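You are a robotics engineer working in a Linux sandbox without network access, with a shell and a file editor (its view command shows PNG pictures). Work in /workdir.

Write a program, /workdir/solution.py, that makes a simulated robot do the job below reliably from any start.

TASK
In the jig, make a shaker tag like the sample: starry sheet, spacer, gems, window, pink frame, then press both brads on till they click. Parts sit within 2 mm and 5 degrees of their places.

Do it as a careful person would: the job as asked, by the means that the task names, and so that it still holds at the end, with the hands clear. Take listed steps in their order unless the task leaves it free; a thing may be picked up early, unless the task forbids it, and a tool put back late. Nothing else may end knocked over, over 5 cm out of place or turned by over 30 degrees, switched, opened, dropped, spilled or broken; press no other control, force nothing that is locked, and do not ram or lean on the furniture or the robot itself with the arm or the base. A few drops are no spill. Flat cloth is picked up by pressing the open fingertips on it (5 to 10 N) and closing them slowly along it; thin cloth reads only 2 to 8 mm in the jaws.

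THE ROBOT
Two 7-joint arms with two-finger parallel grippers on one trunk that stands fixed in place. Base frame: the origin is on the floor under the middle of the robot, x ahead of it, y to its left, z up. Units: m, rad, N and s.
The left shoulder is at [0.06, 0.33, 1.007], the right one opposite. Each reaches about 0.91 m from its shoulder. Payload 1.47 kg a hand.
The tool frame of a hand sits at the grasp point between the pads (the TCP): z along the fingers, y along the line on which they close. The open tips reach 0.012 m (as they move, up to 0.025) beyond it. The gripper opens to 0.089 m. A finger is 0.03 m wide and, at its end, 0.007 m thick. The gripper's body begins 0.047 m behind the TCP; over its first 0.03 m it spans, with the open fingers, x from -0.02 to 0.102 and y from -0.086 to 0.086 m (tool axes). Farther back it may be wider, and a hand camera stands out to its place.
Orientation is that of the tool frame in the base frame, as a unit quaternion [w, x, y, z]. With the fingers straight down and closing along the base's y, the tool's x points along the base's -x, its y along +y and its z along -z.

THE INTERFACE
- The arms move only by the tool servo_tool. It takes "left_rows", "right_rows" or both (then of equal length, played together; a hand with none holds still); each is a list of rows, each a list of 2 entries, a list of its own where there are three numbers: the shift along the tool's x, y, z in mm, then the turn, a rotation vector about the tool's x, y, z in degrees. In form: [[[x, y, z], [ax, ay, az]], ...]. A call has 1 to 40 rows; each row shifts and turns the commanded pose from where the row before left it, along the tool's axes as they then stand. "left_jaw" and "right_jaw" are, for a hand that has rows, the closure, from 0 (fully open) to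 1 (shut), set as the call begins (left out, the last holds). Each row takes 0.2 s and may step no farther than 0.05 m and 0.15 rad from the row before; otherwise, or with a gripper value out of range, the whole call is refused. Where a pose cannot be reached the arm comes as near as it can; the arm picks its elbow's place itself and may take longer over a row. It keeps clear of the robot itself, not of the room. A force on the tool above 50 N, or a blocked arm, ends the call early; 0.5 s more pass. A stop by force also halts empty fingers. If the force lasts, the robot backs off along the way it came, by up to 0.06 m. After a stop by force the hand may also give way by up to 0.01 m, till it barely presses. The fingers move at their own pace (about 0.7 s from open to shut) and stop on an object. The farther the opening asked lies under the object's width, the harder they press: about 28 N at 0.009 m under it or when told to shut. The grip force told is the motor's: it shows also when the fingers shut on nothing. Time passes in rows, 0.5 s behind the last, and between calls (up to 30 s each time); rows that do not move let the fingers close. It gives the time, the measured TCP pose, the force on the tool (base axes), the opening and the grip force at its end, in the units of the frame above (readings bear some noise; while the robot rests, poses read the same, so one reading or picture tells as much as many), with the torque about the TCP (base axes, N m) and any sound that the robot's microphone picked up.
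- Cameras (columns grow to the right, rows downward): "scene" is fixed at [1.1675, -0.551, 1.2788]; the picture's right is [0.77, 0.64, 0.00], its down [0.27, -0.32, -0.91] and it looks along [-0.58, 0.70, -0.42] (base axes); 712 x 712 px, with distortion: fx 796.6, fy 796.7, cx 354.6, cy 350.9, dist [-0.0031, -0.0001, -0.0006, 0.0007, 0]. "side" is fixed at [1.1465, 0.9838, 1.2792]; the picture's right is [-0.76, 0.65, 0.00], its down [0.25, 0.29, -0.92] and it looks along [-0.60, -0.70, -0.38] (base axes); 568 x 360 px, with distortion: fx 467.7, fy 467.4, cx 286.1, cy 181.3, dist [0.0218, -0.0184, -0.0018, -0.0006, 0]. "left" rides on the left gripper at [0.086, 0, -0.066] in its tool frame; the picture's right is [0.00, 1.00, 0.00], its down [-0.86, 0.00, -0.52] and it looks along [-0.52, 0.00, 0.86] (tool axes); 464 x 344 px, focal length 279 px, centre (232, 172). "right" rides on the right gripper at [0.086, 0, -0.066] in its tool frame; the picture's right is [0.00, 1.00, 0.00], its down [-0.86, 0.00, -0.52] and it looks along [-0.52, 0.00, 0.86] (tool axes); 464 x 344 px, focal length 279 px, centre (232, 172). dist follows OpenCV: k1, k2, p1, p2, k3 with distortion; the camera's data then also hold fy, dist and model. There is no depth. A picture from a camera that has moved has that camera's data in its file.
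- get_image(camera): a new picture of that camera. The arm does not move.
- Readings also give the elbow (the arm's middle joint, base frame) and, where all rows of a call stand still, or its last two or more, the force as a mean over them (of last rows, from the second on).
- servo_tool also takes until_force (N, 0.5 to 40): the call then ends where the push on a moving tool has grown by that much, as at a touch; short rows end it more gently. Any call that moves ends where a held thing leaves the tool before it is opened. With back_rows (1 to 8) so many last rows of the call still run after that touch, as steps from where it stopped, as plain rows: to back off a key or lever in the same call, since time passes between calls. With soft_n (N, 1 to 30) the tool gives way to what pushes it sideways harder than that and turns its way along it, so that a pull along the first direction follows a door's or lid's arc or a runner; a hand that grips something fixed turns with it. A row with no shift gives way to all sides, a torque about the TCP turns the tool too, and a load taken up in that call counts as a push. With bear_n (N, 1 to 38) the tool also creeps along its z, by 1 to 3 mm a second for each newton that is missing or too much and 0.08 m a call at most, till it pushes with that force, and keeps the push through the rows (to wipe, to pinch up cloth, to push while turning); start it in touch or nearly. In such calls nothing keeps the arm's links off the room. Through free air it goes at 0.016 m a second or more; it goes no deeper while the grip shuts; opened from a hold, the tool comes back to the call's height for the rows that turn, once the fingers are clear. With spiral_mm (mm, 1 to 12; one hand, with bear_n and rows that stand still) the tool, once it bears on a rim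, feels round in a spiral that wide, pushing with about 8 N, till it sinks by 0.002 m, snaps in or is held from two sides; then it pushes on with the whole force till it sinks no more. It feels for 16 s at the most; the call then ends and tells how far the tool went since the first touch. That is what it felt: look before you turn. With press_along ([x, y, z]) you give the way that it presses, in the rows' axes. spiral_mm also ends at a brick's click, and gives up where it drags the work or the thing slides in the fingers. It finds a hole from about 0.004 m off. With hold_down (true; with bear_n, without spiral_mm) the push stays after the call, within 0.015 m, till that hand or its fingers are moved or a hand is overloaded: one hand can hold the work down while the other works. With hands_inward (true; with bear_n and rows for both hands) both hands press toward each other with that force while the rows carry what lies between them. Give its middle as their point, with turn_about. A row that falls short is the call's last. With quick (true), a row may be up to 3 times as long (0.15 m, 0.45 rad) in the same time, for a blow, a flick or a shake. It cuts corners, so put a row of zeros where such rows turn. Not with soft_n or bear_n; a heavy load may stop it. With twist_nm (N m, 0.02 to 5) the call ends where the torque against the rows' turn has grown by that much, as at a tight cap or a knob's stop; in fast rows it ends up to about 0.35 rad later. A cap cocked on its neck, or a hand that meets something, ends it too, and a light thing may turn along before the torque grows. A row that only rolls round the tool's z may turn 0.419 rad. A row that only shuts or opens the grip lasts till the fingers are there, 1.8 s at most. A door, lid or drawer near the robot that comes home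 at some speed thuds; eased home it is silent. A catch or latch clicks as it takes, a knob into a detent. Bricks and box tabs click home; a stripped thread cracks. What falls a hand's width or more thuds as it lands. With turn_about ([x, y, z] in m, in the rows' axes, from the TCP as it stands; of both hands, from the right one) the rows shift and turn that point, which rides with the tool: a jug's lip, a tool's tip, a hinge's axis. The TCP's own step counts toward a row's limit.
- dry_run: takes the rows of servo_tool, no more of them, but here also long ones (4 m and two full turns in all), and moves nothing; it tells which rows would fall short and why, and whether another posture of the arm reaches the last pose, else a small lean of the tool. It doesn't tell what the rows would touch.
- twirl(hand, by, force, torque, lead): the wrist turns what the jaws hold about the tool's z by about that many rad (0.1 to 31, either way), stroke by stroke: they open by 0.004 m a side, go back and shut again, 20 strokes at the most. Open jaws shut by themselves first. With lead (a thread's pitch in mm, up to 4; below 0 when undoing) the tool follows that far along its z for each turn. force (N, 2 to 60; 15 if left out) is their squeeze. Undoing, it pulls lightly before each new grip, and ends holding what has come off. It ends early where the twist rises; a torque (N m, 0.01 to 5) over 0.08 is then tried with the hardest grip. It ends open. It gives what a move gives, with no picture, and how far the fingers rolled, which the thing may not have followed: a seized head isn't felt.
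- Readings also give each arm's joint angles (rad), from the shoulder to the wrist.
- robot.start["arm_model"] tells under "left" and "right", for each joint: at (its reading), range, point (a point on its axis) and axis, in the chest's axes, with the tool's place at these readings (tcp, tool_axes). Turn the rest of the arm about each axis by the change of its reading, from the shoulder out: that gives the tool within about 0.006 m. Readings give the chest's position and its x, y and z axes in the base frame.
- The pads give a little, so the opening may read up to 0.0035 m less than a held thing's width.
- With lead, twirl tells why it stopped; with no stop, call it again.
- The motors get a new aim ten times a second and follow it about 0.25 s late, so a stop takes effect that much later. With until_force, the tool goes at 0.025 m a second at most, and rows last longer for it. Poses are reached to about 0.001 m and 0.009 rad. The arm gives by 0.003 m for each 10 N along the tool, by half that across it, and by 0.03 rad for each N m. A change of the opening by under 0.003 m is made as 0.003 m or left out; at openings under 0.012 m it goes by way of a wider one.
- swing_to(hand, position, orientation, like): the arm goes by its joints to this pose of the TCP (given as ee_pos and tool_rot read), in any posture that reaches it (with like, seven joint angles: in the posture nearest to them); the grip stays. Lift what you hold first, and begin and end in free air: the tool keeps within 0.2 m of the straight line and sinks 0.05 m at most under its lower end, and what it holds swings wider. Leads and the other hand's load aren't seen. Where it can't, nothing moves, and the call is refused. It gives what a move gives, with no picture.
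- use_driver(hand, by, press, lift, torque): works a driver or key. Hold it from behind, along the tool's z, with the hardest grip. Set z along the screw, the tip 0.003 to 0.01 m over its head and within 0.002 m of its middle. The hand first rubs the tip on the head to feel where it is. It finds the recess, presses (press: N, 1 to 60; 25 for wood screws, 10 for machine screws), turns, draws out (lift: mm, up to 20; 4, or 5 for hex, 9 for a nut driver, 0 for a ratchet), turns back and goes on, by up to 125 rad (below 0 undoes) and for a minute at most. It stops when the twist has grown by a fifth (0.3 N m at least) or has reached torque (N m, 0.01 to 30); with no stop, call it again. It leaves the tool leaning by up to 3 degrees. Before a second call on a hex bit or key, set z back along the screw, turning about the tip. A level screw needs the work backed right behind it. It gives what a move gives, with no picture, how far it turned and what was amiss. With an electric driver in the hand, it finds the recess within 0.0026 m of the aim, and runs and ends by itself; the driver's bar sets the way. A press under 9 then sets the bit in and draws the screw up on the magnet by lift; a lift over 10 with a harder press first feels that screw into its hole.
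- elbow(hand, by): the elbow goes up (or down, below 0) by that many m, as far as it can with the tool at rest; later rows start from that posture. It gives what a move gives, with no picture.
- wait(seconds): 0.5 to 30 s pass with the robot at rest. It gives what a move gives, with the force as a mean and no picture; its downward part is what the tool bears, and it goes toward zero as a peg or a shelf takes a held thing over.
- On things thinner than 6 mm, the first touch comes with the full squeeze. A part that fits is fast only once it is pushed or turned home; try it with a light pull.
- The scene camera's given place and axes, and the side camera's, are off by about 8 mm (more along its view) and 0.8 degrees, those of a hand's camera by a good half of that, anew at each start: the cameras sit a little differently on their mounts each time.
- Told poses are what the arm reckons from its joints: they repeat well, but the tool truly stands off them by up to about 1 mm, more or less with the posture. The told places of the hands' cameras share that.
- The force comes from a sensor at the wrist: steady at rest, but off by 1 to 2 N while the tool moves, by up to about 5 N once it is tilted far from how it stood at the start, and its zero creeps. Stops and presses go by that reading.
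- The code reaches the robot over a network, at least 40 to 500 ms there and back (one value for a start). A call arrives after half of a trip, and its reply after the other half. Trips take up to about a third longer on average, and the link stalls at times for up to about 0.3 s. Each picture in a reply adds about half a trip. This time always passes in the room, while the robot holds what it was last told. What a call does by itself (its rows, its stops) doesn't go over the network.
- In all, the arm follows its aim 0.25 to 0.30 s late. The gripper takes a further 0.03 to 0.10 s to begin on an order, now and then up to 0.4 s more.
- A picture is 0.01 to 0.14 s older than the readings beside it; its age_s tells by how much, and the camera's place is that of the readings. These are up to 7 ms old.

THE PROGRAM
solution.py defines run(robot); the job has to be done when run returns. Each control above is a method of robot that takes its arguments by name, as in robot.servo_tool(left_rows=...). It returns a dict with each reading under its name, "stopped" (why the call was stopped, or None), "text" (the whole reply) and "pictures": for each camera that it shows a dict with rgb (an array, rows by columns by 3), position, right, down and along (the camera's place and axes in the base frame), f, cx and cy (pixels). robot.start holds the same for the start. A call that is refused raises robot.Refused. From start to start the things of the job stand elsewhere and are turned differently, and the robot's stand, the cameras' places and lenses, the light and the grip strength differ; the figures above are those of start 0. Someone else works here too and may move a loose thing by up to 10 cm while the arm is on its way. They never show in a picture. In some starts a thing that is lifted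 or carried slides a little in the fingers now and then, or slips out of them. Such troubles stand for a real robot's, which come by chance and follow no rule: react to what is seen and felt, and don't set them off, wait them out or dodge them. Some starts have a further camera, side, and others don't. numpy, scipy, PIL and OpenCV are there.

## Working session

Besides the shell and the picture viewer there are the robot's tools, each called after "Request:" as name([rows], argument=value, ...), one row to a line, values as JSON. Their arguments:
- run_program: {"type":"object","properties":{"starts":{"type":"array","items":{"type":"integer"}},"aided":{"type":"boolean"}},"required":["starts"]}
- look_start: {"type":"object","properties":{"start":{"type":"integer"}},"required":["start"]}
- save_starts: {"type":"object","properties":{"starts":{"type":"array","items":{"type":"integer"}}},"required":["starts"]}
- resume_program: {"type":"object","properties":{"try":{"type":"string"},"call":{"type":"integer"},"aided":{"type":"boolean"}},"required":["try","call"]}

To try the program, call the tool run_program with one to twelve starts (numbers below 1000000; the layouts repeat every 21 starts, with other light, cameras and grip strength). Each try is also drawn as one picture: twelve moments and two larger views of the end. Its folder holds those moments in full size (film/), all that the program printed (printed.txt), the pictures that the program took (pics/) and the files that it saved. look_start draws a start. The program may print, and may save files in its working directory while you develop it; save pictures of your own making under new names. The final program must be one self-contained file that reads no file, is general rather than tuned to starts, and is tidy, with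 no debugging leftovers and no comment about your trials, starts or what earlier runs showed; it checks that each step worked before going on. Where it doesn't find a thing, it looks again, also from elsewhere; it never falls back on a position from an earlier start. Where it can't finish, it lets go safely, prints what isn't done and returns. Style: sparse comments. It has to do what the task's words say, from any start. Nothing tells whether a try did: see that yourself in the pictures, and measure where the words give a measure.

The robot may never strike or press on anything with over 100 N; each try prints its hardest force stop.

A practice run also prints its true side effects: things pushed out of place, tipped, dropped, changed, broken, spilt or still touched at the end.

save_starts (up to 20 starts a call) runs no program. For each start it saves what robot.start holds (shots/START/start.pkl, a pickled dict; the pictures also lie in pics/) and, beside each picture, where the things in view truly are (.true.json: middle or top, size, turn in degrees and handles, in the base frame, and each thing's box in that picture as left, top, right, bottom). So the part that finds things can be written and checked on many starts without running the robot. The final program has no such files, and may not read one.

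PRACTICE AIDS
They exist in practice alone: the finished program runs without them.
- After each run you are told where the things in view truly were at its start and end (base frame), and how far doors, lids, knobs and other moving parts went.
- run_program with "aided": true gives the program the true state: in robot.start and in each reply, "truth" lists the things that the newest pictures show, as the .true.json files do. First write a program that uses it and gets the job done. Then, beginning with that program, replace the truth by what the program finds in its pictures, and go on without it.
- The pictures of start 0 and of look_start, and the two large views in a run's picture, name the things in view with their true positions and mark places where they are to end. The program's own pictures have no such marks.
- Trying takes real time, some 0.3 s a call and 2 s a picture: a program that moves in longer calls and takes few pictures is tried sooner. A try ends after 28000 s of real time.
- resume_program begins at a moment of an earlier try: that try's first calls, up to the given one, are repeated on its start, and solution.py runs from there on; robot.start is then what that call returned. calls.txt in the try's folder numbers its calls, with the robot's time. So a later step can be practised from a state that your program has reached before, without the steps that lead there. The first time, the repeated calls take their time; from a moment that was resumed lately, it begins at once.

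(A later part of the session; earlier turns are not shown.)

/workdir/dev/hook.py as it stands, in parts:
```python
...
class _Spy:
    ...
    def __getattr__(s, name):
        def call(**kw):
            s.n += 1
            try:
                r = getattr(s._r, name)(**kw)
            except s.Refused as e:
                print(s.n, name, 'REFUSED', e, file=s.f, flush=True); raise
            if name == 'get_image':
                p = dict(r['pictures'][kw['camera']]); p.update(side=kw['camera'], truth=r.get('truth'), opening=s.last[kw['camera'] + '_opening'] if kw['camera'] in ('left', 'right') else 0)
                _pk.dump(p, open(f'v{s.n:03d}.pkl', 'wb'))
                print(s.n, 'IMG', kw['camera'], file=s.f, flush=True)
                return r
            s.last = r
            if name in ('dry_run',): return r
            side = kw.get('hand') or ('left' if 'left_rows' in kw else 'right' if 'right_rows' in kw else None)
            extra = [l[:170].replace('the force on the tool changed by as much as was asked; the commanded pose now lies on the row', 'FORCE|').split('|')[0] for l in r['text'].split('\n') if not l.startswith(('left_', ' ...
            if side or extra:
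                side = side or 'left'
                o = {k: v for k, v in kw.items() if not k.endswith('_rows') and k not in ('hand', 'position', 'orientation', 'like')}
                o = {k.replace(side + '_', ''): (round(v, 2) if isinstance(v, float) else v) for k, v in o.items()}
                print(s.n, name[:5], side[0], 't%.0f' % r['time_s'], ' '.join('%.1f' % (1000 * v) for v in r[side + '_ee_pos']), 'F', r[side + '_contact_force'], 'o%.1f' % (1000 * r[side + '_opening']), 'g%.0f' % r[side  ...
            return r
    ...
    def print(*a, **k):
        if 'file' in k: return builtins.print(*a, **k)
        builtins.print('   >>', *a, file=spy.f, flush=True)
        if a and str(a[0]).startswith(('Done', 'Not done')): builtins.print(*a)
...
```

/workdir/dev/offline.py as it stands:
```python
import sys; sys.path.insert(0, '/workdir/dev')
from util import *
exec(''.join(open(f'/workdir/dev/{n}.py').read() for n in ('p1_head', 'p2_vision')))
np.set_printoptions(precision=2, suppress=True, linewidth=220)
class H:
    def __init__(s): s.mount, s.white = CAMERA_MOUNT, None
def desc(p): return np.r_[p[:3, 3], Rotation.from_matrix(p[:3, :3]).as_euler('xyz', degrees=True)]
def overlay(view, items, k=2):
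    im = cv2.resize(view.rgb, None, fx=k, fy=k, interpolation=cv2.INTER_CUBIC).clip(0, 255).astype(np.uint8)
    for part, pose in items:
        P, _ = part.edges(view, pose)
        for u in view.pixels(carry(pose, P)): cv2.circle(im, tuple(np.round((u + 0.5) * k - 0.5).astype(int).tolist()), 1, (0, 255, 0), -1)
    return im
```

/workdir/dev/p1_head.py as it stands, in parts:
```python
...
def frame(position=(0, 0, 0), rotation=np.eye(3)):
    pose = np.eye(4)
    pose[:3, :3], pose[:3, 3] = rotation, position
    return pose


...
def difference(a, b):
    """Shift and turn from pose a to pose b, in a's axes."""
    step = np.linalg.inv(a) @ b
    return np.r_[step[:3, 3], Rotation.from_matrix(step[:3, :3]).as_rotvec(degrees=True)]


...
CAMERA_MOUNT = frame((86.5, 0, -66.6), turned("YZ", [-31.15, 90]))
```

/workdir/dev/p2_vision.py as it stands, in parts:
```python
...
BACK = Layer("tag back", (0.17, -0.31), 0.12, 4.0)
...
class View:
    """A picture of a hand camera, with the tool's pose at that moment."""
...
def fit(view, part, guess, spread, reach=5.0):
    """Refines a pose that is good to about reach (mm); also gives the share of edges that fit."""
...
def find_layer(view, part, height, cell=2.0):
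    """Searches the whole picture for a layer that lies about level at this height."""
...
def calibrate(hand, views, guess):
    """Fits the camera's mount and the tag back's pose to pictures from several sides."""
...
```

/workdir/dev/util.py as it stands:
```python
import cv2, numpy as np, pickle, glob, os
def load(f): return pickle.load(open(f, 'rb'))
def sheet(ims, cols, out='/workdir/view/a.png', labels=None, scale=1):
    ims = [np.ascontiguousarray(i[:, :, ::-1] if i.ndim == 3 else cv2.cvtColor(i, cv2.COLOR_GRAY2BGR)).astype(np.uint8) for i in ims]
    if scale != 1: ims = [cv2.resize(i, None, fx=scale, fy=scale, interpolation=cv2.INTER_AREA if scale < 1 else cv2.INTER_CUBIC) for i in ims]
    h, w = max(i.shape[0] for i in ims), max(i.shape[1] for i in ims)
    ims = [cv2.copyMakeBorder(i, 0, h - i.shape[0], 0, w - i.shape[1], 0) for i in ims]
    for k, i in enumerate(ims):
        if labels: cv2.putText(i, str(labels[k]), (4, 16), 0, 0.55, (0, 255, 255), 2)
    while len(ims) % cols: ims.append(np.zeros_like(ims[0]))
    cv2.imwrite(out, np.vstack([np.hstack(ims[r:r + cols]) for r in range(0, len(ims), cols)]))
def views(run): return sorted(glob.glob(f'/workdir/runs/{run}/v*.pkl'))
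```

Request:
run_program(starts=[0,2,5,8])

```text
start 0: the program ran to its end; ended at 658 s after 483 calls; force stops 0; side effects: none; picture: runs/015_start0/film.png
truly, at the start (base frame, m): starry sheet middle [0.683, -0.118, 0.773], turned -70.0 degrees; thick spacer middle [0.646, 0.428, 0.778], turned -67.0 degrees; clear window middle [0.653, -0.033, 0.773], turned -70.0 degrees; front frame middle [0.681, 0.345, 0.773], turned -67.0 degrees; red gem middle [0.659, 0.256, 0.768], turned -67.0 degrees; gold gem middle [0.76, 0.299, 0.768], turned -67.0 degrees; green gem middle [0.709, 0.278, 0.768], turned -67.0 degrees; brass brad middle [0.68, -0.197, 0.769], turned -70.0 degrees; brass brad middle [0.736, -0.176, 0.769], turned -70.0 degrees; brad tray middle [0.678, -0.104, 0.765], turned -70.0 degrees
truly, at the end (base frame, m): starry sheet middle [0.689, 0.12, 0.771], turned -90.0 degrees; thick spacer middle [0.689, 0.121, 0.778], turned -90.0 degrees; clear window middle [0.689, 0.12, 0.785], turned -90.0 degrees; front frame middle [0.689, 0.12, 0.787], turned -90.0 degrees; red gem middle [0.725, 0.12, 0.777], turned -80.0 degrees; gold gem middle [0.691, 0.12, 0.777], turned -81.0 degrees; green gem middle [0.656, 0.12, 0.777], turned -83.0 degrees; brass brad middle [0.628, 0.12, 0.795], turned -43.0 degrees; brass brad middle [0.75, 0.12, 0.795], turned -50.0 degrees; gem tray middle [0.675, 0.359, 0.765], turned -67.0 degrees; paper sheet middle [0.881, 0.655, 0.761], its own corners [[0.86, 0.782, 0.759], [0.757, 0.688, 0.759], [0.902, 0.528, 0.762], [1.005, 0.622, 0.762]], 100% lying open; paper sheet middle [0.884, 0.66, 0.761], its own corners [[0.86, 0.786, 0.759], [0.759, 0.69, 0.759], [0.907, 0.533, 0.762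], [1.009, 0.629, 0.762]], 100% lying open
truly, parts that move: press cover plate turns from 0 (shut) to 108 (open) degrees: 0 at the start, 0 to 0 on the way, 0 at the end; press bed slides from 0 (shut) to 250 (open) mm: 0 at the start, 0 to 0 on the way, 0 at the end; cover of the winter card turns from 0 (shut) to 170 (open) degrees: -0 at the start, -0 to -0 on the way, -0 at the end
Done: the tag is assembled and both brads clicked.

start 2: the program ran to its end; ended at 382 s after 310 calls; force stops 0; side effects: none; picture: runs/015_start2/film.png
truly, at the start (base frame, m): starry sheet middle [0.718, -0.06, 0.773], turned -80.0 degrees; thick spacer middle [0.693, 0.461, 0.778], turned -97.0 degrees; clear window middle [0.702, 0.028, 0.773], turned -80.0 degrees; front frame middle [0.683, 0.371, 0.773], turned -97.0 degrees; red gem middle [0.62, 0.305, 0.768], turned -97.0 degrees; gold gem middle [0.729, 0.292, 0.768], turned -97.0 degrees; green gem middle [0.674, 0.299, 0.768], turned -97.0 degrees; brass brad middle [0.702, -0.138, 0.769], turned -80.0 degrees; brass brad middle [0.761, -0.127, 0.769], turned -80.0 degrees
truly, at the end (base frame, m): starry sheet middle [0.739, 0.17, 0.771], turned -90.0 degrees; thick spacer middle [0.739, 0.17, 0.778], turned -90.0 degrees; clear window middle [0.702, 0.028, 0.773], turned -80.0 degrees; front frame middle [0.683, 0.371, 0.773], turned -97.0 degrees; red gem middle [0.774, 0.17, 0.777], turned -111.0 degrees; gold gem middle [0.729, 0.292, 0.768], turned -97.0 degrees; green gem middle [0.674, 0.299, 0.768], turned -97.0 degrees; brass brad middle [0.702, -0.138, 0.769], turned -80.0 degrees; brass brad middle [0.761, -0.127, 0.769], turned -80.0 degrees; gem tray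 middle [0.684, 0.386, 0.765], turned -97.0 degrees
truly, parts that move: cover of the winter card turns from 0 (shut) to 170 (open) degrees: -0 at the start, -0 to -0 on the way, -0 at the end; press cover plate turns from 0 (shut) to 108 (open) degrees: 0 at the start, 0 to 0 on the way, 0 at the end; press bed slides from 0 (shut) to 250 (open) mm: 0 at the start, 0 to 0 on the way, 0 at the end
Not done: the gold gem was not found within reach.

start 5: the program ran to its end; ended at 666 s after 467 calls; force stops 0; side effects: none; picture: runs/015_start5/film.png
truly, at the start (base frame, m): starry sheet middle [0.718, -0.107, 0.773], turned -74.0 degrees; thick spacer middle [0.722, 0.485, 0.778], turned -109.0 degrees; clear window middle [0.693, -0.02, 0.773], turned -74.0 degrees; front frame middle [0.693, 0.399, 0.773], turned -109.0 degrees; red gem middle [0.617, 0.348, 0.768], turned -109.0 degrees; gold gem middle [0.721, 0.313, 0.768], turned -109.0 degrees; green gem middle [0.669, 0.33, 0.768], turned -109.0 degrees; brass brad middle [0.71, -0.185, 0.769], turned -74.0 degrees; brass brad middle [0.767, -0.169, 0.769], turned -74.0 degrees; tag back middle [0.701, 0.17, 0.78], turned -90.0 degrees; tag jig middle [0.695, 0.17, 0.764], turned -90.0 degrees; gem tray middle [0.697, 0.414, 0.765], turned -109.0 degrees
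truly, at the end (base frame, m): starry sheet middle [0.69, 0.169, 0.771], turned -91.0 degrees; thick spacer middle [0.691, 0.17, 0.778], turned -90.0 degrees; clear window middle [0.69, 0.17, 0.785], turned -91.0 degrees; front frame middle [0.69, 0.17, 0.787], turned -90.0 degrees; red gem middle [0.726, 0.17, 0.777], turned -126.0 degrees; gold gem middle [0.691, 0.171, 0.777], turned -122.0 degrees; green gem middle [0.657, 0.17, 0.777], turned -130.0 degrees; brass brad middle [0.709, -0.185, 0.769], turned -74.0 degrees; brass brad middle [0.767, -0.169, 0.769], turned -74.0 degrees; gem tray middle [0.697, 0.414, 0.765], turned -109.0 degrees; tag back middle [0.701, 0.17, 0.78], turned -90.0 degrees; tag jig middle [0.695, 0.17, 0.764], turned -90.0 degrees
truly, parts that move: press cover plate turns from 0 (shut) to 108 (open) degrees: 0 at the start, 0 to 0 on the way, 0 at the end; press bed slides from 0 (shut) to 250 (open) mm: 0 at the start, 0 to 0 on the way, 0 at the end; cover of the winter card turns from 0 (shut) to 170 (open) degrees: -0 at the start, -0 to -0 on the way, -0 at the end; roller bearings slides from 0 (shut) to 3 (open) mm: -0 at the start, -0 to -0 on the way, -0 at the end; press roller turns from 0 (shut) to 360 (open) degrees: -0 at the start, -0 to -0 on the way, -0 at the end
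Not done: the brad would not go over the posts.

start 8: the program ran to its end; ended at 555 s after 422 calls; force stops 0; side effects: none; picture: runs/015_start8/film.png
truly, at the start (base frame, m): starry sheet middle [0.703, -0.3, 0.773], turned -110.0 degrees; thick spacer middle [0.723, 0.249, 0.778], turned -97.0 degrees; clear window middle [0.733, -0.215, 0.773], turned -110.0 degrees; front frame middle [0.712, 0.159, 0.773], turned -97.0 degrees; red gem middle [0.649, 0.093, 0.768], turned -97.0 degrees; gold gem middle [0.758, 0.08, 0.768], turned -97.0 degrees; green gem middle [0.704, 0.087, 0.768], turned -97.0 degrees; brass brad middle [0.65, -0.359, 0.769], turned -110.0 degrees; brass brad middle [0.706, -0.379, 0.769], turned -110.0 degrees; gem tray middle [0.714, 0.174, 0.765], turned -97.0 degrees; tag back middle [0.751, -0.03, 0.78], turned -90.0 degrees; tag jig middle [0.745, -0.03, 0.764], turned -90.0 degrees
truly, at the end (base frame, m): starry sheet middle [0.739, -0.03, 0.771], turned -90.0 degrees; thick spacer middle [0.74, -0.03, 0.778], turned -90.0 degrees; clear window middle [0.739, -0.03, 0.785], turned -90.0 degrees; front frame middle [0.74, -0.03, 0.787], turned -90.0 degrees; red gem middle [0.773, -0.03, 0.777], turned -115.0 degrees; gold gem middle [0.741, -0.031, 0.777], turned -98.0 degrees; green gem middle [0.705, -0.03, 0.777], turned -99.0 degrees; brass brad middle [0.678, -0.03, 0.795], turned -82.0 degrees; brass brad middle [0.8, -0.03, 0.795], turned -92.0 degrees; brad tray middle [0.708, -0.286, 0.765], turned -110.0 degrees; gem tray middle [0.714, 0.174, 0.765], turned -97.0 degrees
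truly, parts that move: cover of the winter card turns from 0 (shut) to 170 (open) degrees: -0 at the start, -0 to -0 on the way, -0 at the end; press cover plate turns from 0 (shut) to 108 (open) degrees: 0 at the start, 0 to 0 on the way, 0 at the end; press bed slides from 0 (shut) to 250 (open) mm: 0 at the start, 0 to 0 on the way, 0 at the end
Done: the tag is assembled and both brads clicked.
```

```bash
cd /workdir/runs; cat > ../dev/lg.sh <<'E'
#!/bin/bash
# lg.sh run from to : condensed log between call numbers
awk -v a=${2:-0} -v b=${3:-99999} '{ if ($1 ~ /^[0-9]+$/) n=$1; if (n>=a && n<=b) print }' /workdir/runs/$1/log.txt | sed -E 's/np\.float64//g; s/array//g; s/ q [-0-9. ]+/ /; s/ +/ /g; s/stopped in row/row/; s/\((left|right) hand\)//' | cut -c1-${W:-170}
E
chmod +x ../dev/lg.sh; ../dev/lg.sh 015_start2 175 260 | grep -v "servo\|swing" | head -60; echo; ../dev/lg.sh 015_start5 335 400 | grep -v IMG | head -70
```

```text
176 IMG left
 >> spot gold gem [(([725.79, 292.5 , 757.28]), (0.69))]
179 IMG left
 >> spot gold gem []
185 IMG right
 >> spot gold gem []
191 IMG left
 >> spot gold gem [(([729.02, 292.19, 762.04]), (0.86))]
194 IMG left
 >> spot gold gem [(([725.67, 292.96, 756.88]), (0.64))]
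197 IMG left
 >> spot gold gem []
200 IMG left
 >> spot gold gem [(([728.94, 293.07, 761.98]), (0.83))]
203 IMG left
 >> spot gold gem [(([726.07, 292.79, 757.85]), (0.75))]
206 IMG left
 >> spot gold gem []
212 IMG right
 >> spot gold gem []
218 IMG left
 >> spot gold gem [(([729.61, 294.53, 761.79]), (0.89))]
221 IMG left
 >> spot gold gem [(([725.97, 292.76, 757.11]), (0.72))]
224 IMG left
 >> spot gold gem []
230 IMG right
 >> spot gold gem []
236 IMG left
 >> spot gold gem [(([729.76, 292.34, 761.88]), (0.94))]
239 IMG left
 >> spot gold gem [(([725.34, 292.45, 756.58]), (0.69))]
242 IMG left
 >> spot gold gem []
245 IMG left
 >> spot gold gem [(([729.08, 292.79, 761.7 ]), (0.61))]
248 IMG left
 >> spot gold gem [(([725.51, 292.5 , 756.81]), (0.67))]
251 IMG left
 >> spot gold gem []
257 IMG right
 >> spot gold gem []

335 servo l t506 746.1 171.6 826.2 F [-0.2, 1.4, 0.8] o14.7 g27 head pan, tilt: [0.237, 0.902]
336 wait l t507 746.2 171.6 826.3 F [-0.1, 1.4, 0.8] o14.7 g27 {'seconds': 0.5} head pan, tilt: [0.237, 0.902]
 >> hold change [-0.03 -0.02 -0.01 0. 0. -0. ] 0.36
 >> align [-0.27 -0.79 0.19 -0.31 -0.21 0.07]
338 servo l t508 746.9 172.7 826.0 F [-0.1, 1.3, 0.8] o14.7 g26 head pan, tilt: [0.237, 0.902]
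339 wait l t510 746.9 172.8 826.0 F [-0.1, 1.2, 0.8] o14.7 g27 {'seconds': 0.5} head pan, tilt: [0.237, 0.902]
 >> hold change [-0.02 0.01 -0.01 0. 0. 0. ] 0.42
 >> align [ 0.28 0.56 0.06 -0.31 -0.24 0.08]
341 servo l t513 747.1 171.8 822.0 F [0.4, 0.2, 1.6] o14.7 g27 {'until_force': 2.5} head pan, tilt: [0.237, 0.902] row 11 : FORCE
 >> depth [0.55 0.95] 1.0
342 servo l t514 746.7 173.1 826.8 F [0.0, 1.3, 0.7] o14.7 g26 head pan, tilt: [0.237, 0.902]
343 servo l t516 745.4 171.6 825.8 F [0.0, 1.5, 1.0] o14.7 g27 head pan, tilt: [0.237, 0.902]
344 wait l t517 745.2 171.5 826.1 F [0.2, 1.5, 1.0] o14.7 g27 {'seconds': 0.5} head pan, tilt: [0.237, 0.902]
 >> hold change [ 0.05 -0.05 -0.01 0. 0. 0. ] 0.36
 >> align [-0.63 -0.72 -0.02 0.15 -0.03 0.07]
346 servo l t518 746.0 171.4 826.0 F [0.0, 1.4, 0.9] o14.7 g26 head pan, tilt: [0.237, 0.902]
347 wait l t520 746.2 171.9 826.1 F [-0.1, 1.4, 0.9] o14.7 g26 {'seconds': 0.5} head pan, tilt: [0.237, 0.902]
 >> hold change [-0.05 0.06 -0.01 0. 0. -0. ] 0.36
 >> align [ 0.5 -0.37 0.01 -0.29 -0.28 0.07]
349 servo l t523 746.4 171.7 822.1 F [0.1, 0.7, 1.8] o14.7 g26 {'until_force': 2.5} head pan, tilt: [0.237, 0.902] row 12 : FORCE
 >> depth [-0.55 0.95] 1.0
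350 servo l t524 746.3 172.9 826.6 F [-0.4, 1.2, 0.7] o14.7 g26 head pan, tilt: [0.237, 0.902]
351 servo l t526 745.5 171.3 826.9 F [-0.2, 1.3, 0.8] o14.7 g27 head pan, tilt: [0.237, 0.902]
352 wait l t527 745.5 170.9 826.4 F [0.0, 1.3, 0.8] o14.7 g27 {'seconds': 0.5} head pan, tilt: [0.237, 0.902]
 >> hold change [ 0.01 -0.02 -0.02 0. 0. 0. ] 0.42
 >> align [ 0.31 -0.21 0.29 -0.34 -0.29 0.08]
354 servo l t529 745.6 171.1 825.0 F [1.3, 1.6, 1.8] o14.7 g27 {'until_force': 2.5} head pan, tilt: [0.237, 0.902] row 7 : FORCE
 >> depth [-1.1 0. ] -1.9
355 servo l t531 744.4 170.2 830.7 F [-0.3, 1.2, 0.5] o14.7 g27 head pan, tilt: [0.237, 0.902]
356 servo l t532 745.9 170.5 826.2 F [-0.3, 1.3, 0.9] o14.7 g26 head pan, tilt: [0.237, 0.902]
357 wait l t533 746.3 170.3 826.0 F [-0.3, 1.2, 0.9] o14.7 g27 {'seconds': 0.5} head pan, tilt: [0.237, 0.902]
 >> hold change [ 0. 0.02 -0.01 0. 0. -0. ] 0.42
 >> align [ 0.75 0.13 -0.47 -0.34 -0.22 0.03]
359 servo l t534 746.4 170.4 825.9 F [-0.1, 1.2, 0.9] o14.7 g26 head pan, tilt: [0.237, 0.902]
360 wait l t536 746.3 170.3 826.0 F [-0.1, 1.2, 0.7] o14.7 g27 {'seconds': 0.5} head pan, tilt: [0.237, 0.902]
 >> hold change [-0.01 -0.01 -0.01 0. 0. 0. ] 0.39
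 >> align [ 0.46 0.46 -0.44 0.09 0.02 0. ]
362 servo l t539 746.0 170.3 822.2 F [-0.3, 1.3, 1.5] o14.7 g26 {'until_force': 2.5} head pan, tilt: [0.237, 0.902] row 12 : FORCE
 >> depth [-0.55 -0.95] 1.2
363 servo l t540 746.3 170.8 827.2 F [-0.3, 1.3, 0.5] o14.7 g26 head pan, tilt: [0.237, 0.902]
364 servo l t541 746.1 169.2 825.6 F [-0.2, 1.3, 0.7] o14.7 g27 head pan, tilt: [0.237, 0.902]
365 wait l t543 746.1 169.3 825.8 F [-0.3, 1.3, 0.7] o14.7 g27 {'seconds': 0.5} head pan, tilt: [0.237, 0.902]
 >> hold change [ 0. -0.04 -0.01 0. 0. 0. ] 0.36
 >> align [-0.38 -0.7 -0.15 0.1 0.01 0.01]
367 servo l t544 747.1 170.9 825.8 F [-0.2, 1.3, 0.8] o14.7 g27 head pan, tilt: [0.237, 0.902]
368 wait l t545 747.0 170.7 825.7 F [-0.2, 1.3, 0.8] o14.7 g26 {'seconds': 0.5} head pan, tilt: [0.237, 0.902]
 >> hold change [ 0.01 0.03 -0.01 0. 0. -0. ] 0.47
 >> align [ 0.04 0.77 -0.57 0.11 0. 0.02]
370 servo l t547 746.2 169.5 826.9 F [-0.2, 1.4, 0.7] o14.7 g27 head pan, tilt: [0.237, 0.902]
371 wait l t548 746.2 169.5 826.8 F [-0.3, 1.4, 0.6] o14.7 g27 {'seconds': 0.5} head pan, tilt: [0.237, 0.902]
 >> hold change [-0.02 -0.02 -0.01 0. 0. -0. ] 0.42
 >> align [-0.41 -0.8 0.58 -0.35 -0.21 0.01]
373 servo l t550 747.4 169.6 826.7 F [-0.4, 1.3, 0.6] o14.7 g27 head pan, tilt: [0.237, 0.902]
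374 wait l t551 747.3 169.5 826.8 F [-0.2, 1.3, 0.6] o14.7 g27 {'seconds': 0.5} head pan, tilt: [0.237, 0.902]
 >> hold change [ 0.02 0.02 -0.01 0. 0. -0. ] 0.44
 >> align [ 0.58 -0.28 0.61 0.13 0.01 0.02]
376 servo l t554 747.1 169.9 822.1 F [-0.3, 1.3, 1.6] o14.7 g27 {'until_force': 2.5} head pan, tilt: [0.237, 0.902] row 12 : FORCE
 >> depth [ 0.55 -0.95] 1.1
377 servo l t556 746.9 170.0 826.6 F [-0.5, 1.3, 0.7] o14.7 g27 head pan, tilt: [0.237, 0.902]
378 servo l t557 748.7 171.3 827.1 F [-0.5, 1.4, 0.7] o14.7 g26 head pan, tilt: [0.237, 0.902]
379 wait l t558 748.6 171.4 827.0 F [-0.4, 1.5, 0.8] o14.7 g26 {'seconds': 0.5} head pan, tilt: [0.237, 0.902]
 >> hold change [-0.01 -0. -0.01 0. 0. 0. ] 0.47
 >> align [0.07 0.34 0.7 0.12 0.01 0.02]
381 servo l t560 748.6 171.3 826.7 F [-0.4, 1.4, 0.9] o14.7 g26 {'until_force': 2.5} head pan, tilt: [0.237, 0.902] row 4 : FORCE
 >> depth [2.2 0. ] -3.4
382 servo l t561 748.8 171.4 832.1 F [-0.3, 1.6, 0.8] o14.7 g26 head pan, tilt: [0.237, 0.902]
383 servo l t562 747.7 171.8 826.1 F [-0.3, 1.4, 0.6] o14.7 g26 head pan, tilt: [0.237, 0.902]
384 wait l t563 747.7 171.8 826.3 F [-0.3, 1.4, 0.7] o14.7 g26 {'seconds': 0.5} head pan, tilt: [0.237, 0.902]
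 >> hold change [-0.02 -0. -0.01 0. 0. -0. ] 0.44
 >> align [-0.56 -0.56 -0.1 -0.18 0.02 -0. ]
```

```bash
cd /workdir/dev; sed -i "s/'chest', 'time_s'))/'chest', 'time_s', 'head'))/" hook.py; sed -i 's/; s\/ +\/ \/g;/; s\/head pan[^]]*]\/\/; s\/ +\/ \/g;/' lg.sh; ./lg.sh 015_start5 290 334 | grep -v "IMG\|wait" | head -70; python - <<'E'
from util import *
a=[f'015_start2/v{k}' for k in ('176','179')]+[v[14:-4] for v in views('015_start5') if 292<int(v[-7:-4])<322]
sheet([load(f'/workdir/runs/{k}.pkl')['rgb'] for k in a],4,labels=a,scale=0.85)
E
```

```text
 >> hold change [-0.01 0.01 0.01 -0.12 -0.02 0.01] 0.76
291 servo l t439 685.5 168.4 818.6 F [-0.1, 1.2, 0.8] o56.0 g28 
 >> hold change [ 0.01 -0.01 0. 0.14 -0.02 -0. ] 0.76
 >> align [-0.1 -1.01 -0.61 0.13 0.01 0.03]
294 servo l t442 685.3 169.8 819.5 F [-0.2, 1.0, 0.8] o56.0 g28 
 >> hold change [ 0.01 -0.01 0.06 -0.08 -0.01 0.01] 0.7
 >> align [-0.41 -0.13 0.37 0.06 0.01 0.05]
297 servo l t448 685.2 169.4 808.9 F [-0.5, 1.3, 2.9] o56.0 g28 {'until_force': 2.5} 
 >> depth [0. 0.] 7.0
 >> down [-0.62 -0.41 2.96 0.15 0.07 -0.06]
298 servo l t450 685.2 169.3 807.9 F [-0.1, 1.0, 1.2] o63.3 g0 {'jaw': 0.29} 
299 servo l t451 685.5 169.9 837.0 F [-0.4, 1.2, 0.9] o63.3 g0 
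 >> RESULT pink frame [-0.46 -0.27 1.09 -0.49 -0.23 -0. ] 0.98
 >> spot brad [(([ 708.66, -187.68, 763.46]), (0.56)), (([ 765.58, -170.91, 763.47]), (0.53))]
302 servo l t456 670.1 -155.9 834.8 F [-0.4, 0.9, 0.6] o26.0 g0 {'jaw': 0.71} 
 >> spot brad [(([ 709.45, -186.84, 763.72]), (0.97)), (([ 769.05, -169.83, 759.34]), (0.61))]
305 servo l t459 705.7 -182.3 833.4 F [-0.1, 1.0, 0.4] o26.0 g0 {'jaw': 0.71} 
 >> spot brad [(([ 707.8 , -185.23, 755.03]), (0.97)), (([ 770.91, -165.84, 748.68]), (0.58))]
 >> triangulated [ 709.3 -186.68 766.45] 0.11 0.96
 >> PUT brad left [ 709.3 -186.68 766.45 0. 0. -38.51] lean 30
308 servo l t462 705.9 -183.7 833.7 F [-0.1, 1.1, 0.8] o26.0 g0 
309 servo l t464 706.6 -182.5 819.9 F [-0.1, 0.7, 0.8] o26.0 g0 {'until_force': 4} 
310 servo l t470 707.5 -183.0 792.0 F [-0.6, 1.4, 3.0] o26.0 g0 {'until_force': 3} 
 >> floor False -3.2
311 servo l t471 705.8 -183.0 794.4 F [0.1, 1.1, 1.0] o26.0 g0 
312 servo l t472 705.9 -183.1 794.4 F [0.0, 1.1, 1.0] o14.7 g27 {'jaw': 0.94} 
313 servo l t474 705.9 -183.2 839.6 F [-0.2, 0.9, 0.4] o14.7 g27 
 >> hold change [ 0.62 -0.15 -0.03 -0. 0. 0. ] 0.58
316 servo l t479 747.1 110.3 841.4 F [-0.2, 0.9, 0.6] o14.7 g27 
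317 servo l t481 746.1 171.1 839.3 F [0.0, 1.0, 0.8] o14.7 g27 
 >> hold change [ 0.04 -0.06 -0.01 0. 0. 0. ] 0.39
320 servo l t485 745.9 171.3 825.9 F [-0.1, 1.2, 0.9] o14.7 g27 
 >> hold change [-0.09 0.1 -0. 0. 0. 0. ] 0.36
 >> align [-0.33 -0.06 -0.29 -0.31 -0.06 0.03]
323 servo l t489 746.4 171.0 821.9 F [-0.1, 1.1, 1.7] o14.7 g27 {'until_force': 2.5} row 11 : FORCE
 >> depth [0. 0.] 1.3
324 servo l t491 746.2 171.1 826.7 F [-0.1, 1.1, 0.6] o14.7 g27 
325 servo l t492 746.3 171.7 826.5 F [-0.1, 1.2, 0.7] o14.7 g26 
 >> hold change [ 0.06 -0.02 -0. 0. 0. -0. ] 0.31
 >> align [-0.35 0.42 0.36 0.13 0.18 0.04]
328 servo l t497 746.2 171.5 822.1 F [0.3, 1.2, 1.6] o14.7 g27 {'until_force': 2.5} row 12 : FORCE
 >> depth [0. 0.] 0.9
329 servo l t498 746.1 171.5 826.9 F [-0.1, 1.3, 0.6] o14.7 g26 
330 servo l t499 747.5 170.9 826.0 F [0.0, 1.2, 0.8] o14.7 g27 
 >> hold change [ 0.06 -0.04 -0.01 0. 0. -0. ] 0.42
 >> align [ 0.39 -0.19 -0.08 0.14 -0.01 0.09]
333 servo l t504 747.5 171.0 821.9 F [0.0, 1.3, 1.6] o14.7 g27 {'until_force': 2.5} row 12 : FORCE
 >> depth [1.1 0. ] 1.2
334 servo l t505 747.3 170.9 826.8 F [0.0, 1.5, 0.7] o14.7 g27 
```

View /workdir/view/a.png

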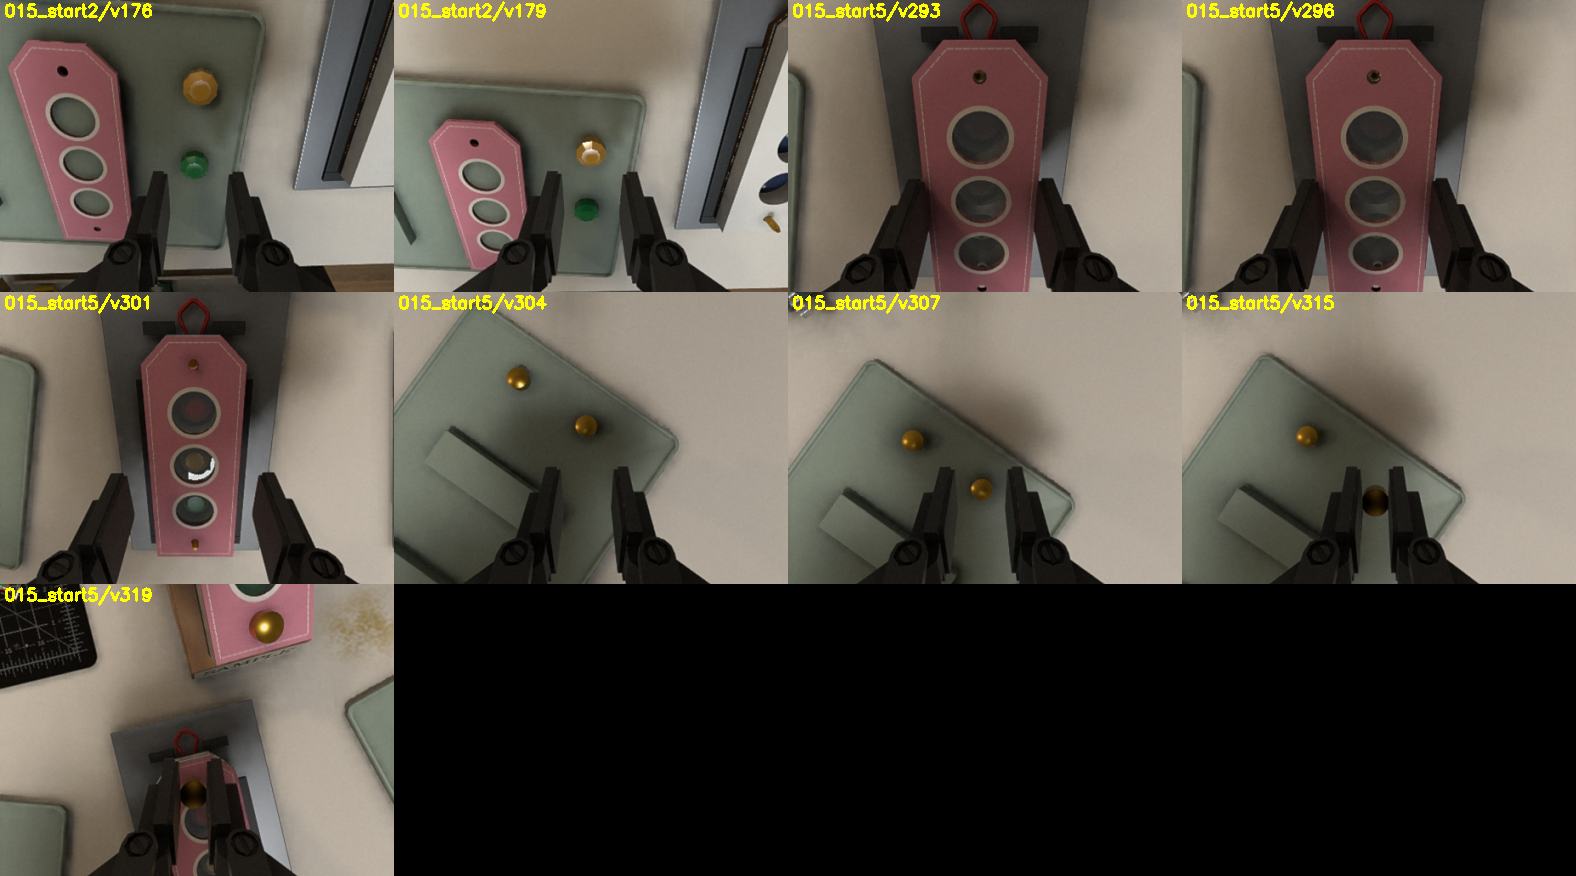

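```bash
cd /workdir/dev; cat > summ.py <<'E'
import sys, re, glob
import numpy as np
def nums(s): return [float(x) for x in re.findall(r'-?\d+\.?\d*(?:e-?\d+)?', s.replace('float64', ''))]
f1 = lambda v: ' '.join('%.1f' % x for x in v)
for d in sorted(glob.glob(f'/workdir/runs/{sys.argv[1]}*')):
    if len(sys.argv) > 2 and d.split('start')[-1] not in sys.argv[2:]: continue
    print('==', d.split('/')[-1]); line = ''; n = 0; first = True
    for l in open(d + '/log.txt'):
        if l[0].isdigit():
            n = int(l.split()[0])
            if 'heard' in l: line += ' [%s@%d]' % (re.search(r'heard: (\w+)', l).group(1), n)
            for k in ('out of reach', 'blocked', 'REFUSED', 'left the', 'slipped'):
                if k in l: line += f' [{k}@{n}]'
            continue
        l = l.strip()[3:]
        w = l.split()
        if not w: continue
        if w[0] in ('PUT', 'PRESS'):
            print(line); first = True
            line = f'{n} ' + (l[4:10] + ' ' + l.split('[')[0].split()[-1][0] + ' L' + w[-1] if w[0] == 'PUT' else l)
        elif w[0] == 'cal': line += ' cal' + w[1][0] + ' ' + f1(nums(l)[6:9] + nums(l)[11:12]) + ' e%.2f' % nums(l)[-1]
        elif w[0] == 'sample': line += ' S'
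        elif w[0] == 'floor': line += ' fl' + w[1][0] + w[2]
        elif w[0] == 'hold':
            v = nums(l)
            if first or max(map(abs, v[:6])) > 0.9 or v[6] < 0.3: line += f' h{n}(' + f1(v[:3] + (v[3:6] if max(map(abs, v[3:6])) > 0.9 else [])) + ' s%.2f)' % v[6]
            first = False
        elif w[0] == 'depth': line += ' d' + w[-1]
        elif w[0] == 'down': line += ' dn(' + f1(nums(l)[:3]) + ')'
        elif w[0] == 'RESULT': v = nums(l); line += ' R(' + f1(v[:3]) + ' s%.2f)' % v[6]
        elif w[0] == 'touch': line += ' t%.1f' % float(w[1])
        elif w[0] == 'bear': line += f' b{w[1]}:%.1f' % nums(l)[3]
        elif w[0].isupper() or w[0] in ('Done:', 'Not'): line += f' !{n} ' + l[:50]
    print(line)
E
python summ.py 015 | cut -c1-260
```

```text
== 015_start0
 call 691.3 119.5 770.4 -0.1 e0.19 calr 690.9 118.2 769.1 -0.4 e0.57 S
72 starry r L22 h79(-0.2 -2.2 -0.3 s0.57) d-1.1 h90(-0.0 0.2 0.5 -1.0 -0.6 -0.1 s0.48) d-0.0 h95(0.1 -0.1 -1.0 s0.56) d-0.9 d-1.4 d1.4 h110(-0.0 0.1 -0.0 -0.3 -1.1 -0.1 s0.58) d1.8 h124(-0.0 -0.1 0.1 0.8 -0.9 -0.0 s0.53) d1.3 d-1.2 d-0.7 [out of reach@149] d-0
177 spacer l L10 h184(0.1 0.0 0.3 s0.61) d8.8 dn(-0.3 -0.1 -0.1) R(0.2 -0.3 0.5 s0.96)
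203 red ge l L0 flT2.45 h211(-0.0 -0.1 -0.0 s0.89) dn(0.6 -0.1 9.2) R(1.4 -0.7 0.0 s0.53)
229 gold g l L0 flT2.4 h237(0.0 -0.2 -0.0 s0.72) dn(0.2 0.3 9.2) R(1.4 0.2 -0.0 s0.58)
255 green  l L0 flT1.76 h263(0.2 -0.1 -0.0 s0.72) dn(-0.4 0.1 8.6) R(-2.7 1.5 -0.0 s0.47)
278 window l L10 h285(-0.4 0.1 -0.1 -1.3 -0.2 -0.1 s0.73) d8.3 dn(0.5 -0.1 3.2) R(0.3 -0.1 0.9 s0.99)
299 pink f l L10 h306(-0.2 -0.0 -0.1 s0.67) d6.9 dn(-0.0 -0.4 3.1) R(-0.0 -0.2 0.9 s0.98)
326 brad r r L30 flT-2.15 h334(0.0 0.0 0.0 s0.00) h338(-0.8 -0.6 -0.0 s0.14) h341(-0.8 -0.7 -0.0 s0.22) d-2.1 h346(-0.5 -0.6 -0.0 s0.22) h349(-1.0 -0.4 -0.0 s0.17) h352(-0.7 -0.5 -0.0 s0.14) d-2.3 h357(-0.8 -0.5 -0.0 s0.08) d-2.2 h362(-0.7 -0.6 -0.0 s0.17) d-2
374 PRESS left 8 t0.9 b15:0.6 [snap@384] b25:-1.1
401 brad r r L6 flT2.31 h409(-0.2 -1.4 -0.0 s0.36) d-0.3 d-0.3 d-0.5 d-0.7 d-0.5 d-0.6 d4.1 dn(-1.1 -1.0 2.9) R(-0.9 -1.9 0.2 s0.69)
468 PRESS left 0 t0.8 b15:0.6 b25:0.4 [snap@479] b32:-0.7 !481 Done: the tag is assembled and both brads clicked.
== 015_start2
 call 739.6 170.7 770.1 0.1 e0.22 calr 740.9 170.1 769.8 0.1 e0.23 S
66 starry l L19 h73(0.2 -0.5 -0.2 s0.65) h79(-0.0 -0.2 0.5 1.9 0.0 0.1 s0.58) d7.2 dn(-0.2 -0.2 1.1) R(-0.2 -0.0 -0.0 s0.81)
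88 spacer l L10 h95(0.0 -0.6 -0.1 s0.68) d8.7 dn(-0.2 0.1 -0.1) R(-0.6 0.0 0.5 s0.98)
123 red ge l L6 flT-1.58 h131(-0.4 -0.6 -0.0 s0.75) dn(-0.0 0.4 9.6) R(-1.8 0.9 -0.0 s0.44) R(0.6 0.4 0.1 s1.00) !308 Not done: the gold gem was not found within reach.
== 015_start5
 call 689.6 168.4 770.2 0.1 e0.20 calr 689.5 168.3 770.5 -0.1 e0.22 S
105 starry r L31 h112(0.4 0.1 -0.6 s0.58) h115(0.0 -0.3 0.5 1.4 0.4 0.2 s0.53) d7.7 dn(-1.1 0.5 1.8) R(-0.6 -0.1 0.9 s0.68)
130 spacer l L10 h137(-0.2 -0.2 -0.1 s0.70) d8.0 dn(0.6 0.3 0.2) R(0.3 0.5 0.6 s0.95)
159 red ge l L0 flT2.7 h167(-0.1 -0.1 -0.0 s0.72) dn(0.5 0.5 9.2) R(0.7 -0.3 0.0 s0.47)
185 gold g l L0 flT0.18 h193(0.8 -0.4 -0.0 s0.42) dn(-0.2 0.5 9.3) R(-2.6 0.8 -0.1 s0.39) R(0.7 -0.0 0.2 s0.94)
214 green  l L0 flT1.16 !219 PICK FAILED
233 green  l L0 flT1.8 h241(0.5 -0.1 -0.0 s0.81) dn(0.3 -0.1 8.9) R(0.0 -0.2 -0.0 s0.56)
256 window l L10 h263(0.3 -0.2 -0.0 s0.79) h266(0.0 -0.1 -0.1 1.0 -0.0 0.0 s0.77) d8.7 dn(-0.5 -0.4 2.8) R(-0.5 -0.5 1.1 s0.99)
280 pink f l L10 h287(-0.2 -0.2 -0.3 s0.75) d7.0 dn(-0.6 -0.4 3.0) R(-0.5 -0.3 1.1 s0.98)
307 brad l l L30 flF-3.2 h315(0.6 -0.1 -0.0 s0.58) d1.3 d0.9 d1.2 d1.0 d1.0 d-1.9 d1.2 d1.1 d-3.4 d-0.3 d-1.0 d-1.0 d-3.5 d-3.2 d-3.6 d-3.1 d-3.5 d-1.2 d-1.3 d-2.0 !461 Not done: the brad would not go over the posts.
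== 015_start8
 calr 740.3 -31.8 770.9 -0.0 e0.19 call 741.2 -30.4 770.2 -0.0 e0.19 S
69 starry r L10 h76(0.1 -0.1 -0.3 s0.65) d8.7 dn(-0.8 0.8 1.7) R(-0.7 0.6 1.0 s0.77)
94 spacer l L19 h101(-0.0 -0.1 -0.1 s0.56) d6.5 dn(0.2 -0.5 0.3) R(0.1 -0.1 0.8 s0.93)
129 red ge r L18 flT-0.94 h137(-0.2 -0.1 -0.0 s0.86) dn(-0.0 -0.1 11.5) R(-0.1 0.6 0.1 s0.72)
197 gold g l L15 flF-3.75 h205(1.3 -0.4 -0.0 s0.28) h209(-2.1 -0.0 -0.0 s0.36) dn(0.5 -0.4 12.7) R(0.8 -0.1 -0.1 s0.78)
223 green  l L9 flT0.92 h231(0.4 -0.4 -0.0 s0.44) dn(0.5 -0.3 11.6) R(-0.8 -0.2 0.2 s0.67)
249 window r L10 h256(-0.5 -0.1 -0.3 s0.75) d9.0 dn(0.5 0.2 2.5) R(0.7 0.3 0.9 s0.89)
273 pink f l L19 h280(0.2 -0.0 -0.0 s0.68) d6.3 dn(0.1 -0.0 3.7) R(0.1 0.1 1.5 s0.98)
303 brad r r L24 flF-3.68 h311(1.0 -0.0 -0.0 s0.56) d0.6 d0.4 d0.6 d0.5 [snap@342] [left the@342] !342 SLIPPED R(-0.4 0.4 0.0 s0.78)
358 brad r r L0 flT2.79 h366(0.7 0.1 0.0 s0.50) d1.1 d1.1 d0.7 d1.1 d1.0 d5.5 dn(-0.7 0.5 1.1) R(-1.0 0.2 0.3 s0.75)
411 PRESS right 0 t0.7 b15:0.3 [snap@418] b25:-0.8 !420 Done: the tag is assembled and both brads clicked.
```

```bash
cd /workdir/dev; python - <<'E'
from util import *
a=['015_start0/v334','015_start0/v338','015_start0/v341','015_start0/v409','015_start0/v413','015_start5/v315','015_start5/v322','015_start8/v311','015_start8/v318','015_start8/v366','015_start8/v373',
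'015_start8/v205','015_start8/v209','015_start8/v231','015_start8/v137','015_start5/v193','015_start0/v211','015_start0/v218','015_start0/v270','015_start2/v138']
ims=[]
for k in a:
    if not os.path.exists(f'/workdir/runs/{k}.pkl'): k=min(views(k[:10]),key=lambda v:abs(int(v[-7:-4])-int(k[-3:])))[14:-4]
    im=load(f'/workdir/runs/{k}.pkl')['rgb'][195:290,185:280]; ims.append(((im/255.)**0.7*255).astype(np.uint8))
sheet(ims,5,labels=a,scale=3.2)
E
```

```text
(no output)
```

View /workdir/view/a.png

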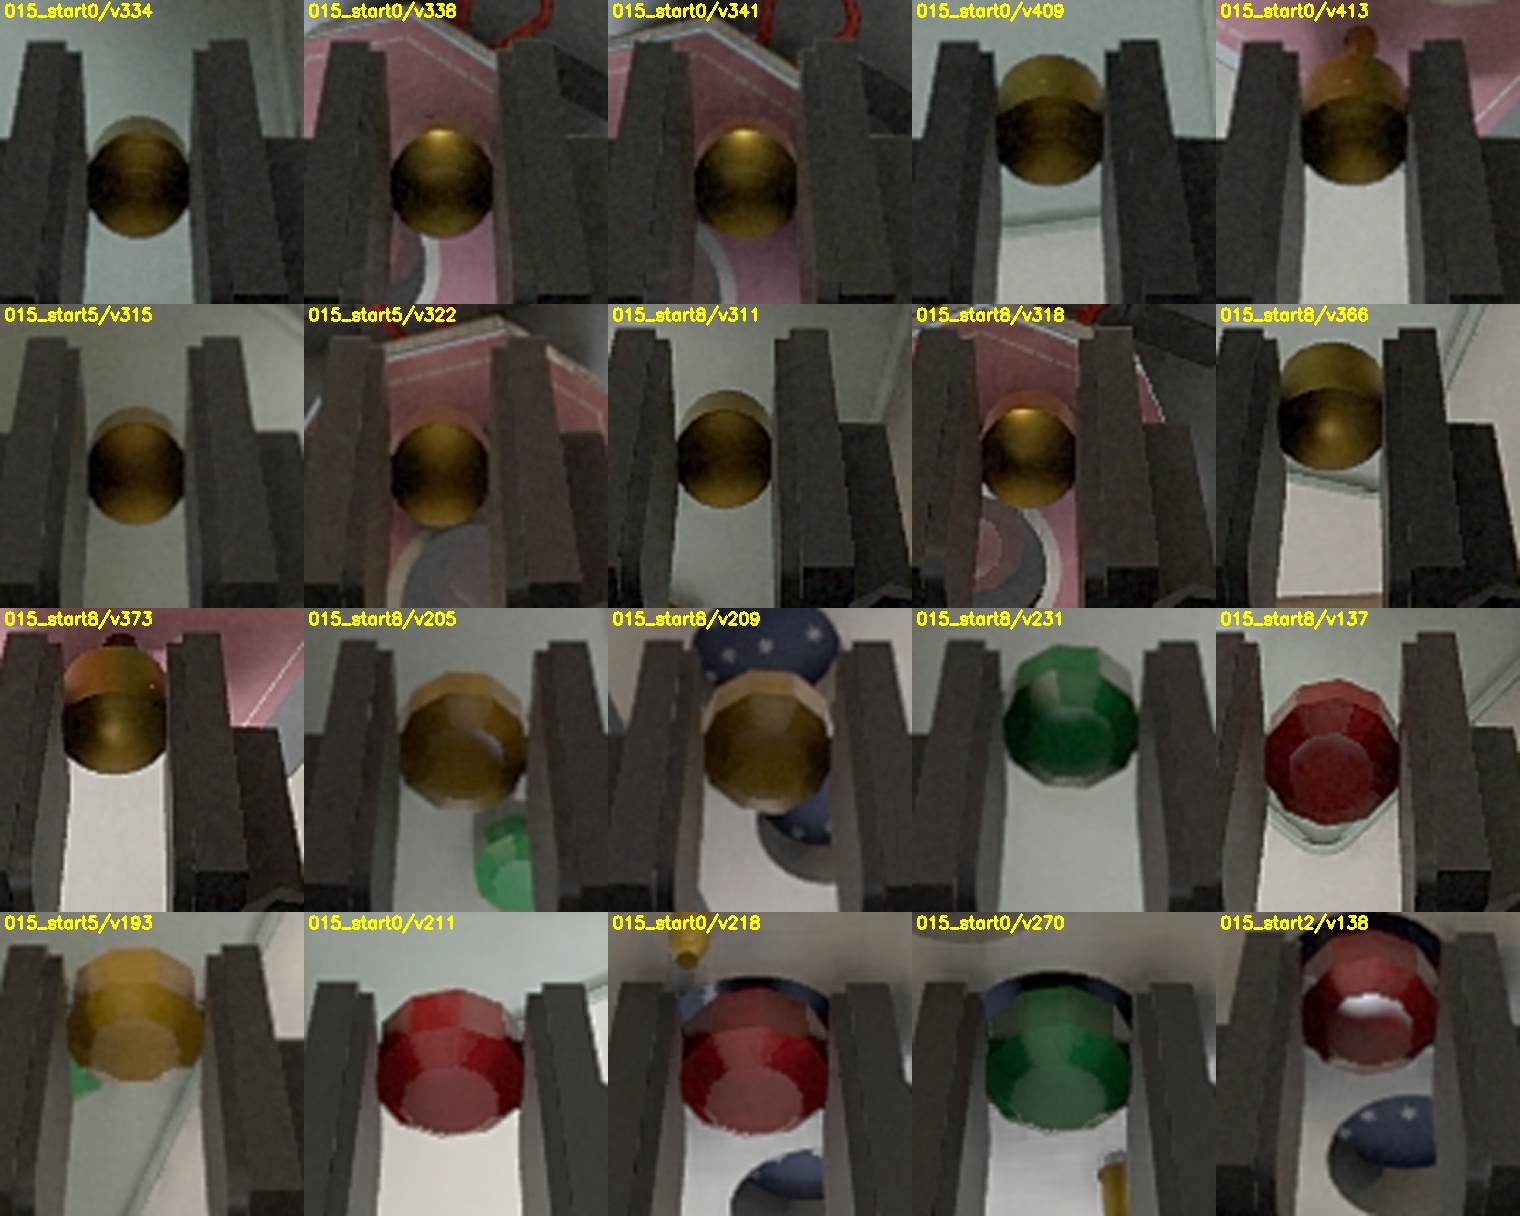

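```bash
cd /workdir/dev; python - <<'E'
from offline import *
V=views('015_start0'); P=[(int(v[-7:-4]),load(v)) for v in V if int(v[-7:-4])<66]
h=H(); vs=[]; ims=[]
for n,p in P:
    if p['side']!='right': continue
    v=View(h,p)
    if n<12: continue
    pose,s=find_layer(v,BACK,770)
    p2,s2=fit(v,BACK,pose,(10,10,10,1,1,5))
    print(n,desc(v.tool),desc(pose),round(s,2),desc(p2),round(s2,2)); vs.append((v,pose)); ims.append(overlay(v,[(BACK,p2)],1))
sheet(ims,4,scale=0.85)
b,e=calibrate(h,vs,frame(vs[0][1][:3,3])); print(desc(b),e,difference(CAMERA_MOUNT,h.mount))
for v,_ in vs: print(difference(b,fit(v,BACK,b,(10,10,10,0.01,0.01,5),3)[0]))
E
```

```text
39 [680.93  75.54 853.14 179.93 -10.04  -0.34] [688.75 120.76 769.8   -0.14  -0.24   0.35] 0.96 [688.75 120.76 769.79  -0.12  -0.23   0.35] 0.96
42 [652.46 118.35 843.98 179.93 -30.83  -0.05] [690.01 120.78 769.87   0.51  -0.22   0.4 ] 1.0 [690.01 120.78 769.88   0.52  -0.23   0.4 ] 1.0
45 [ 624.9   164.5   824.74 -179.74  -54.93   -0.03] [690.9  122.16 771.75  -0.49  -0.09   0.53] 0.86 [690.91 122.16 771.81  -0.38  -0.06   0.52] 0.86
48 [ 625.6    74.88  824.54 -179.76  -54.98   -0.03] [690.6  121.95 772.11  -0.04   0.08   0.62] 0.86 [690.6  121.95 772.13  -0.05   0.1    0.62] 0.86
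51 [624.79 118.76 823.76 179.58 -55.18   0.59] [690.6  122.23 771.88  -0.21  -0.11   0.52] 0.99 [690.6  122.22 771.93  -0.26  -0.07   0.54] 0.99
54 [ 678.38   82.56  843.33 -179.74  -30.91   70.22] [687.62 118.75 767.03  -0.54   0.09   0.49] 1.0 [687.62 118.75 767.    -0.62   0.1    0.5 ] 1.0
57 [669.48  57.65 824.23 179.72 -54.89  70.63] [687.42 119.63 765.81   0.29   0.29   0.58] 0.98 [687.4  119.62 765.79   0.31   0.27   0.54] 0.98
[690.88 118.16 769.09  -0.     0.    -0.38] 0.5675020654599682 [ 6.46  2.42 -0.53  0.96 -1.02  0.95]
[-0.11 -0.37  0.61  0.   -0.   -0.13]
[ 0.47 -0.58  1.32  0.   -0.   -0.12]
[ 1.15  0.69  2.42  0.   -0.    0.33]
[ 0.39  0.23  5.98  0.   -0.    0.73]
[ 1.36  0.84  3.58  0.   -0.    0.5 ]
[-0.35  0.14 -1.46  0.    0.   -0.09]
[-0.22  0.08 -0.45  0.    0.    0.11]
```

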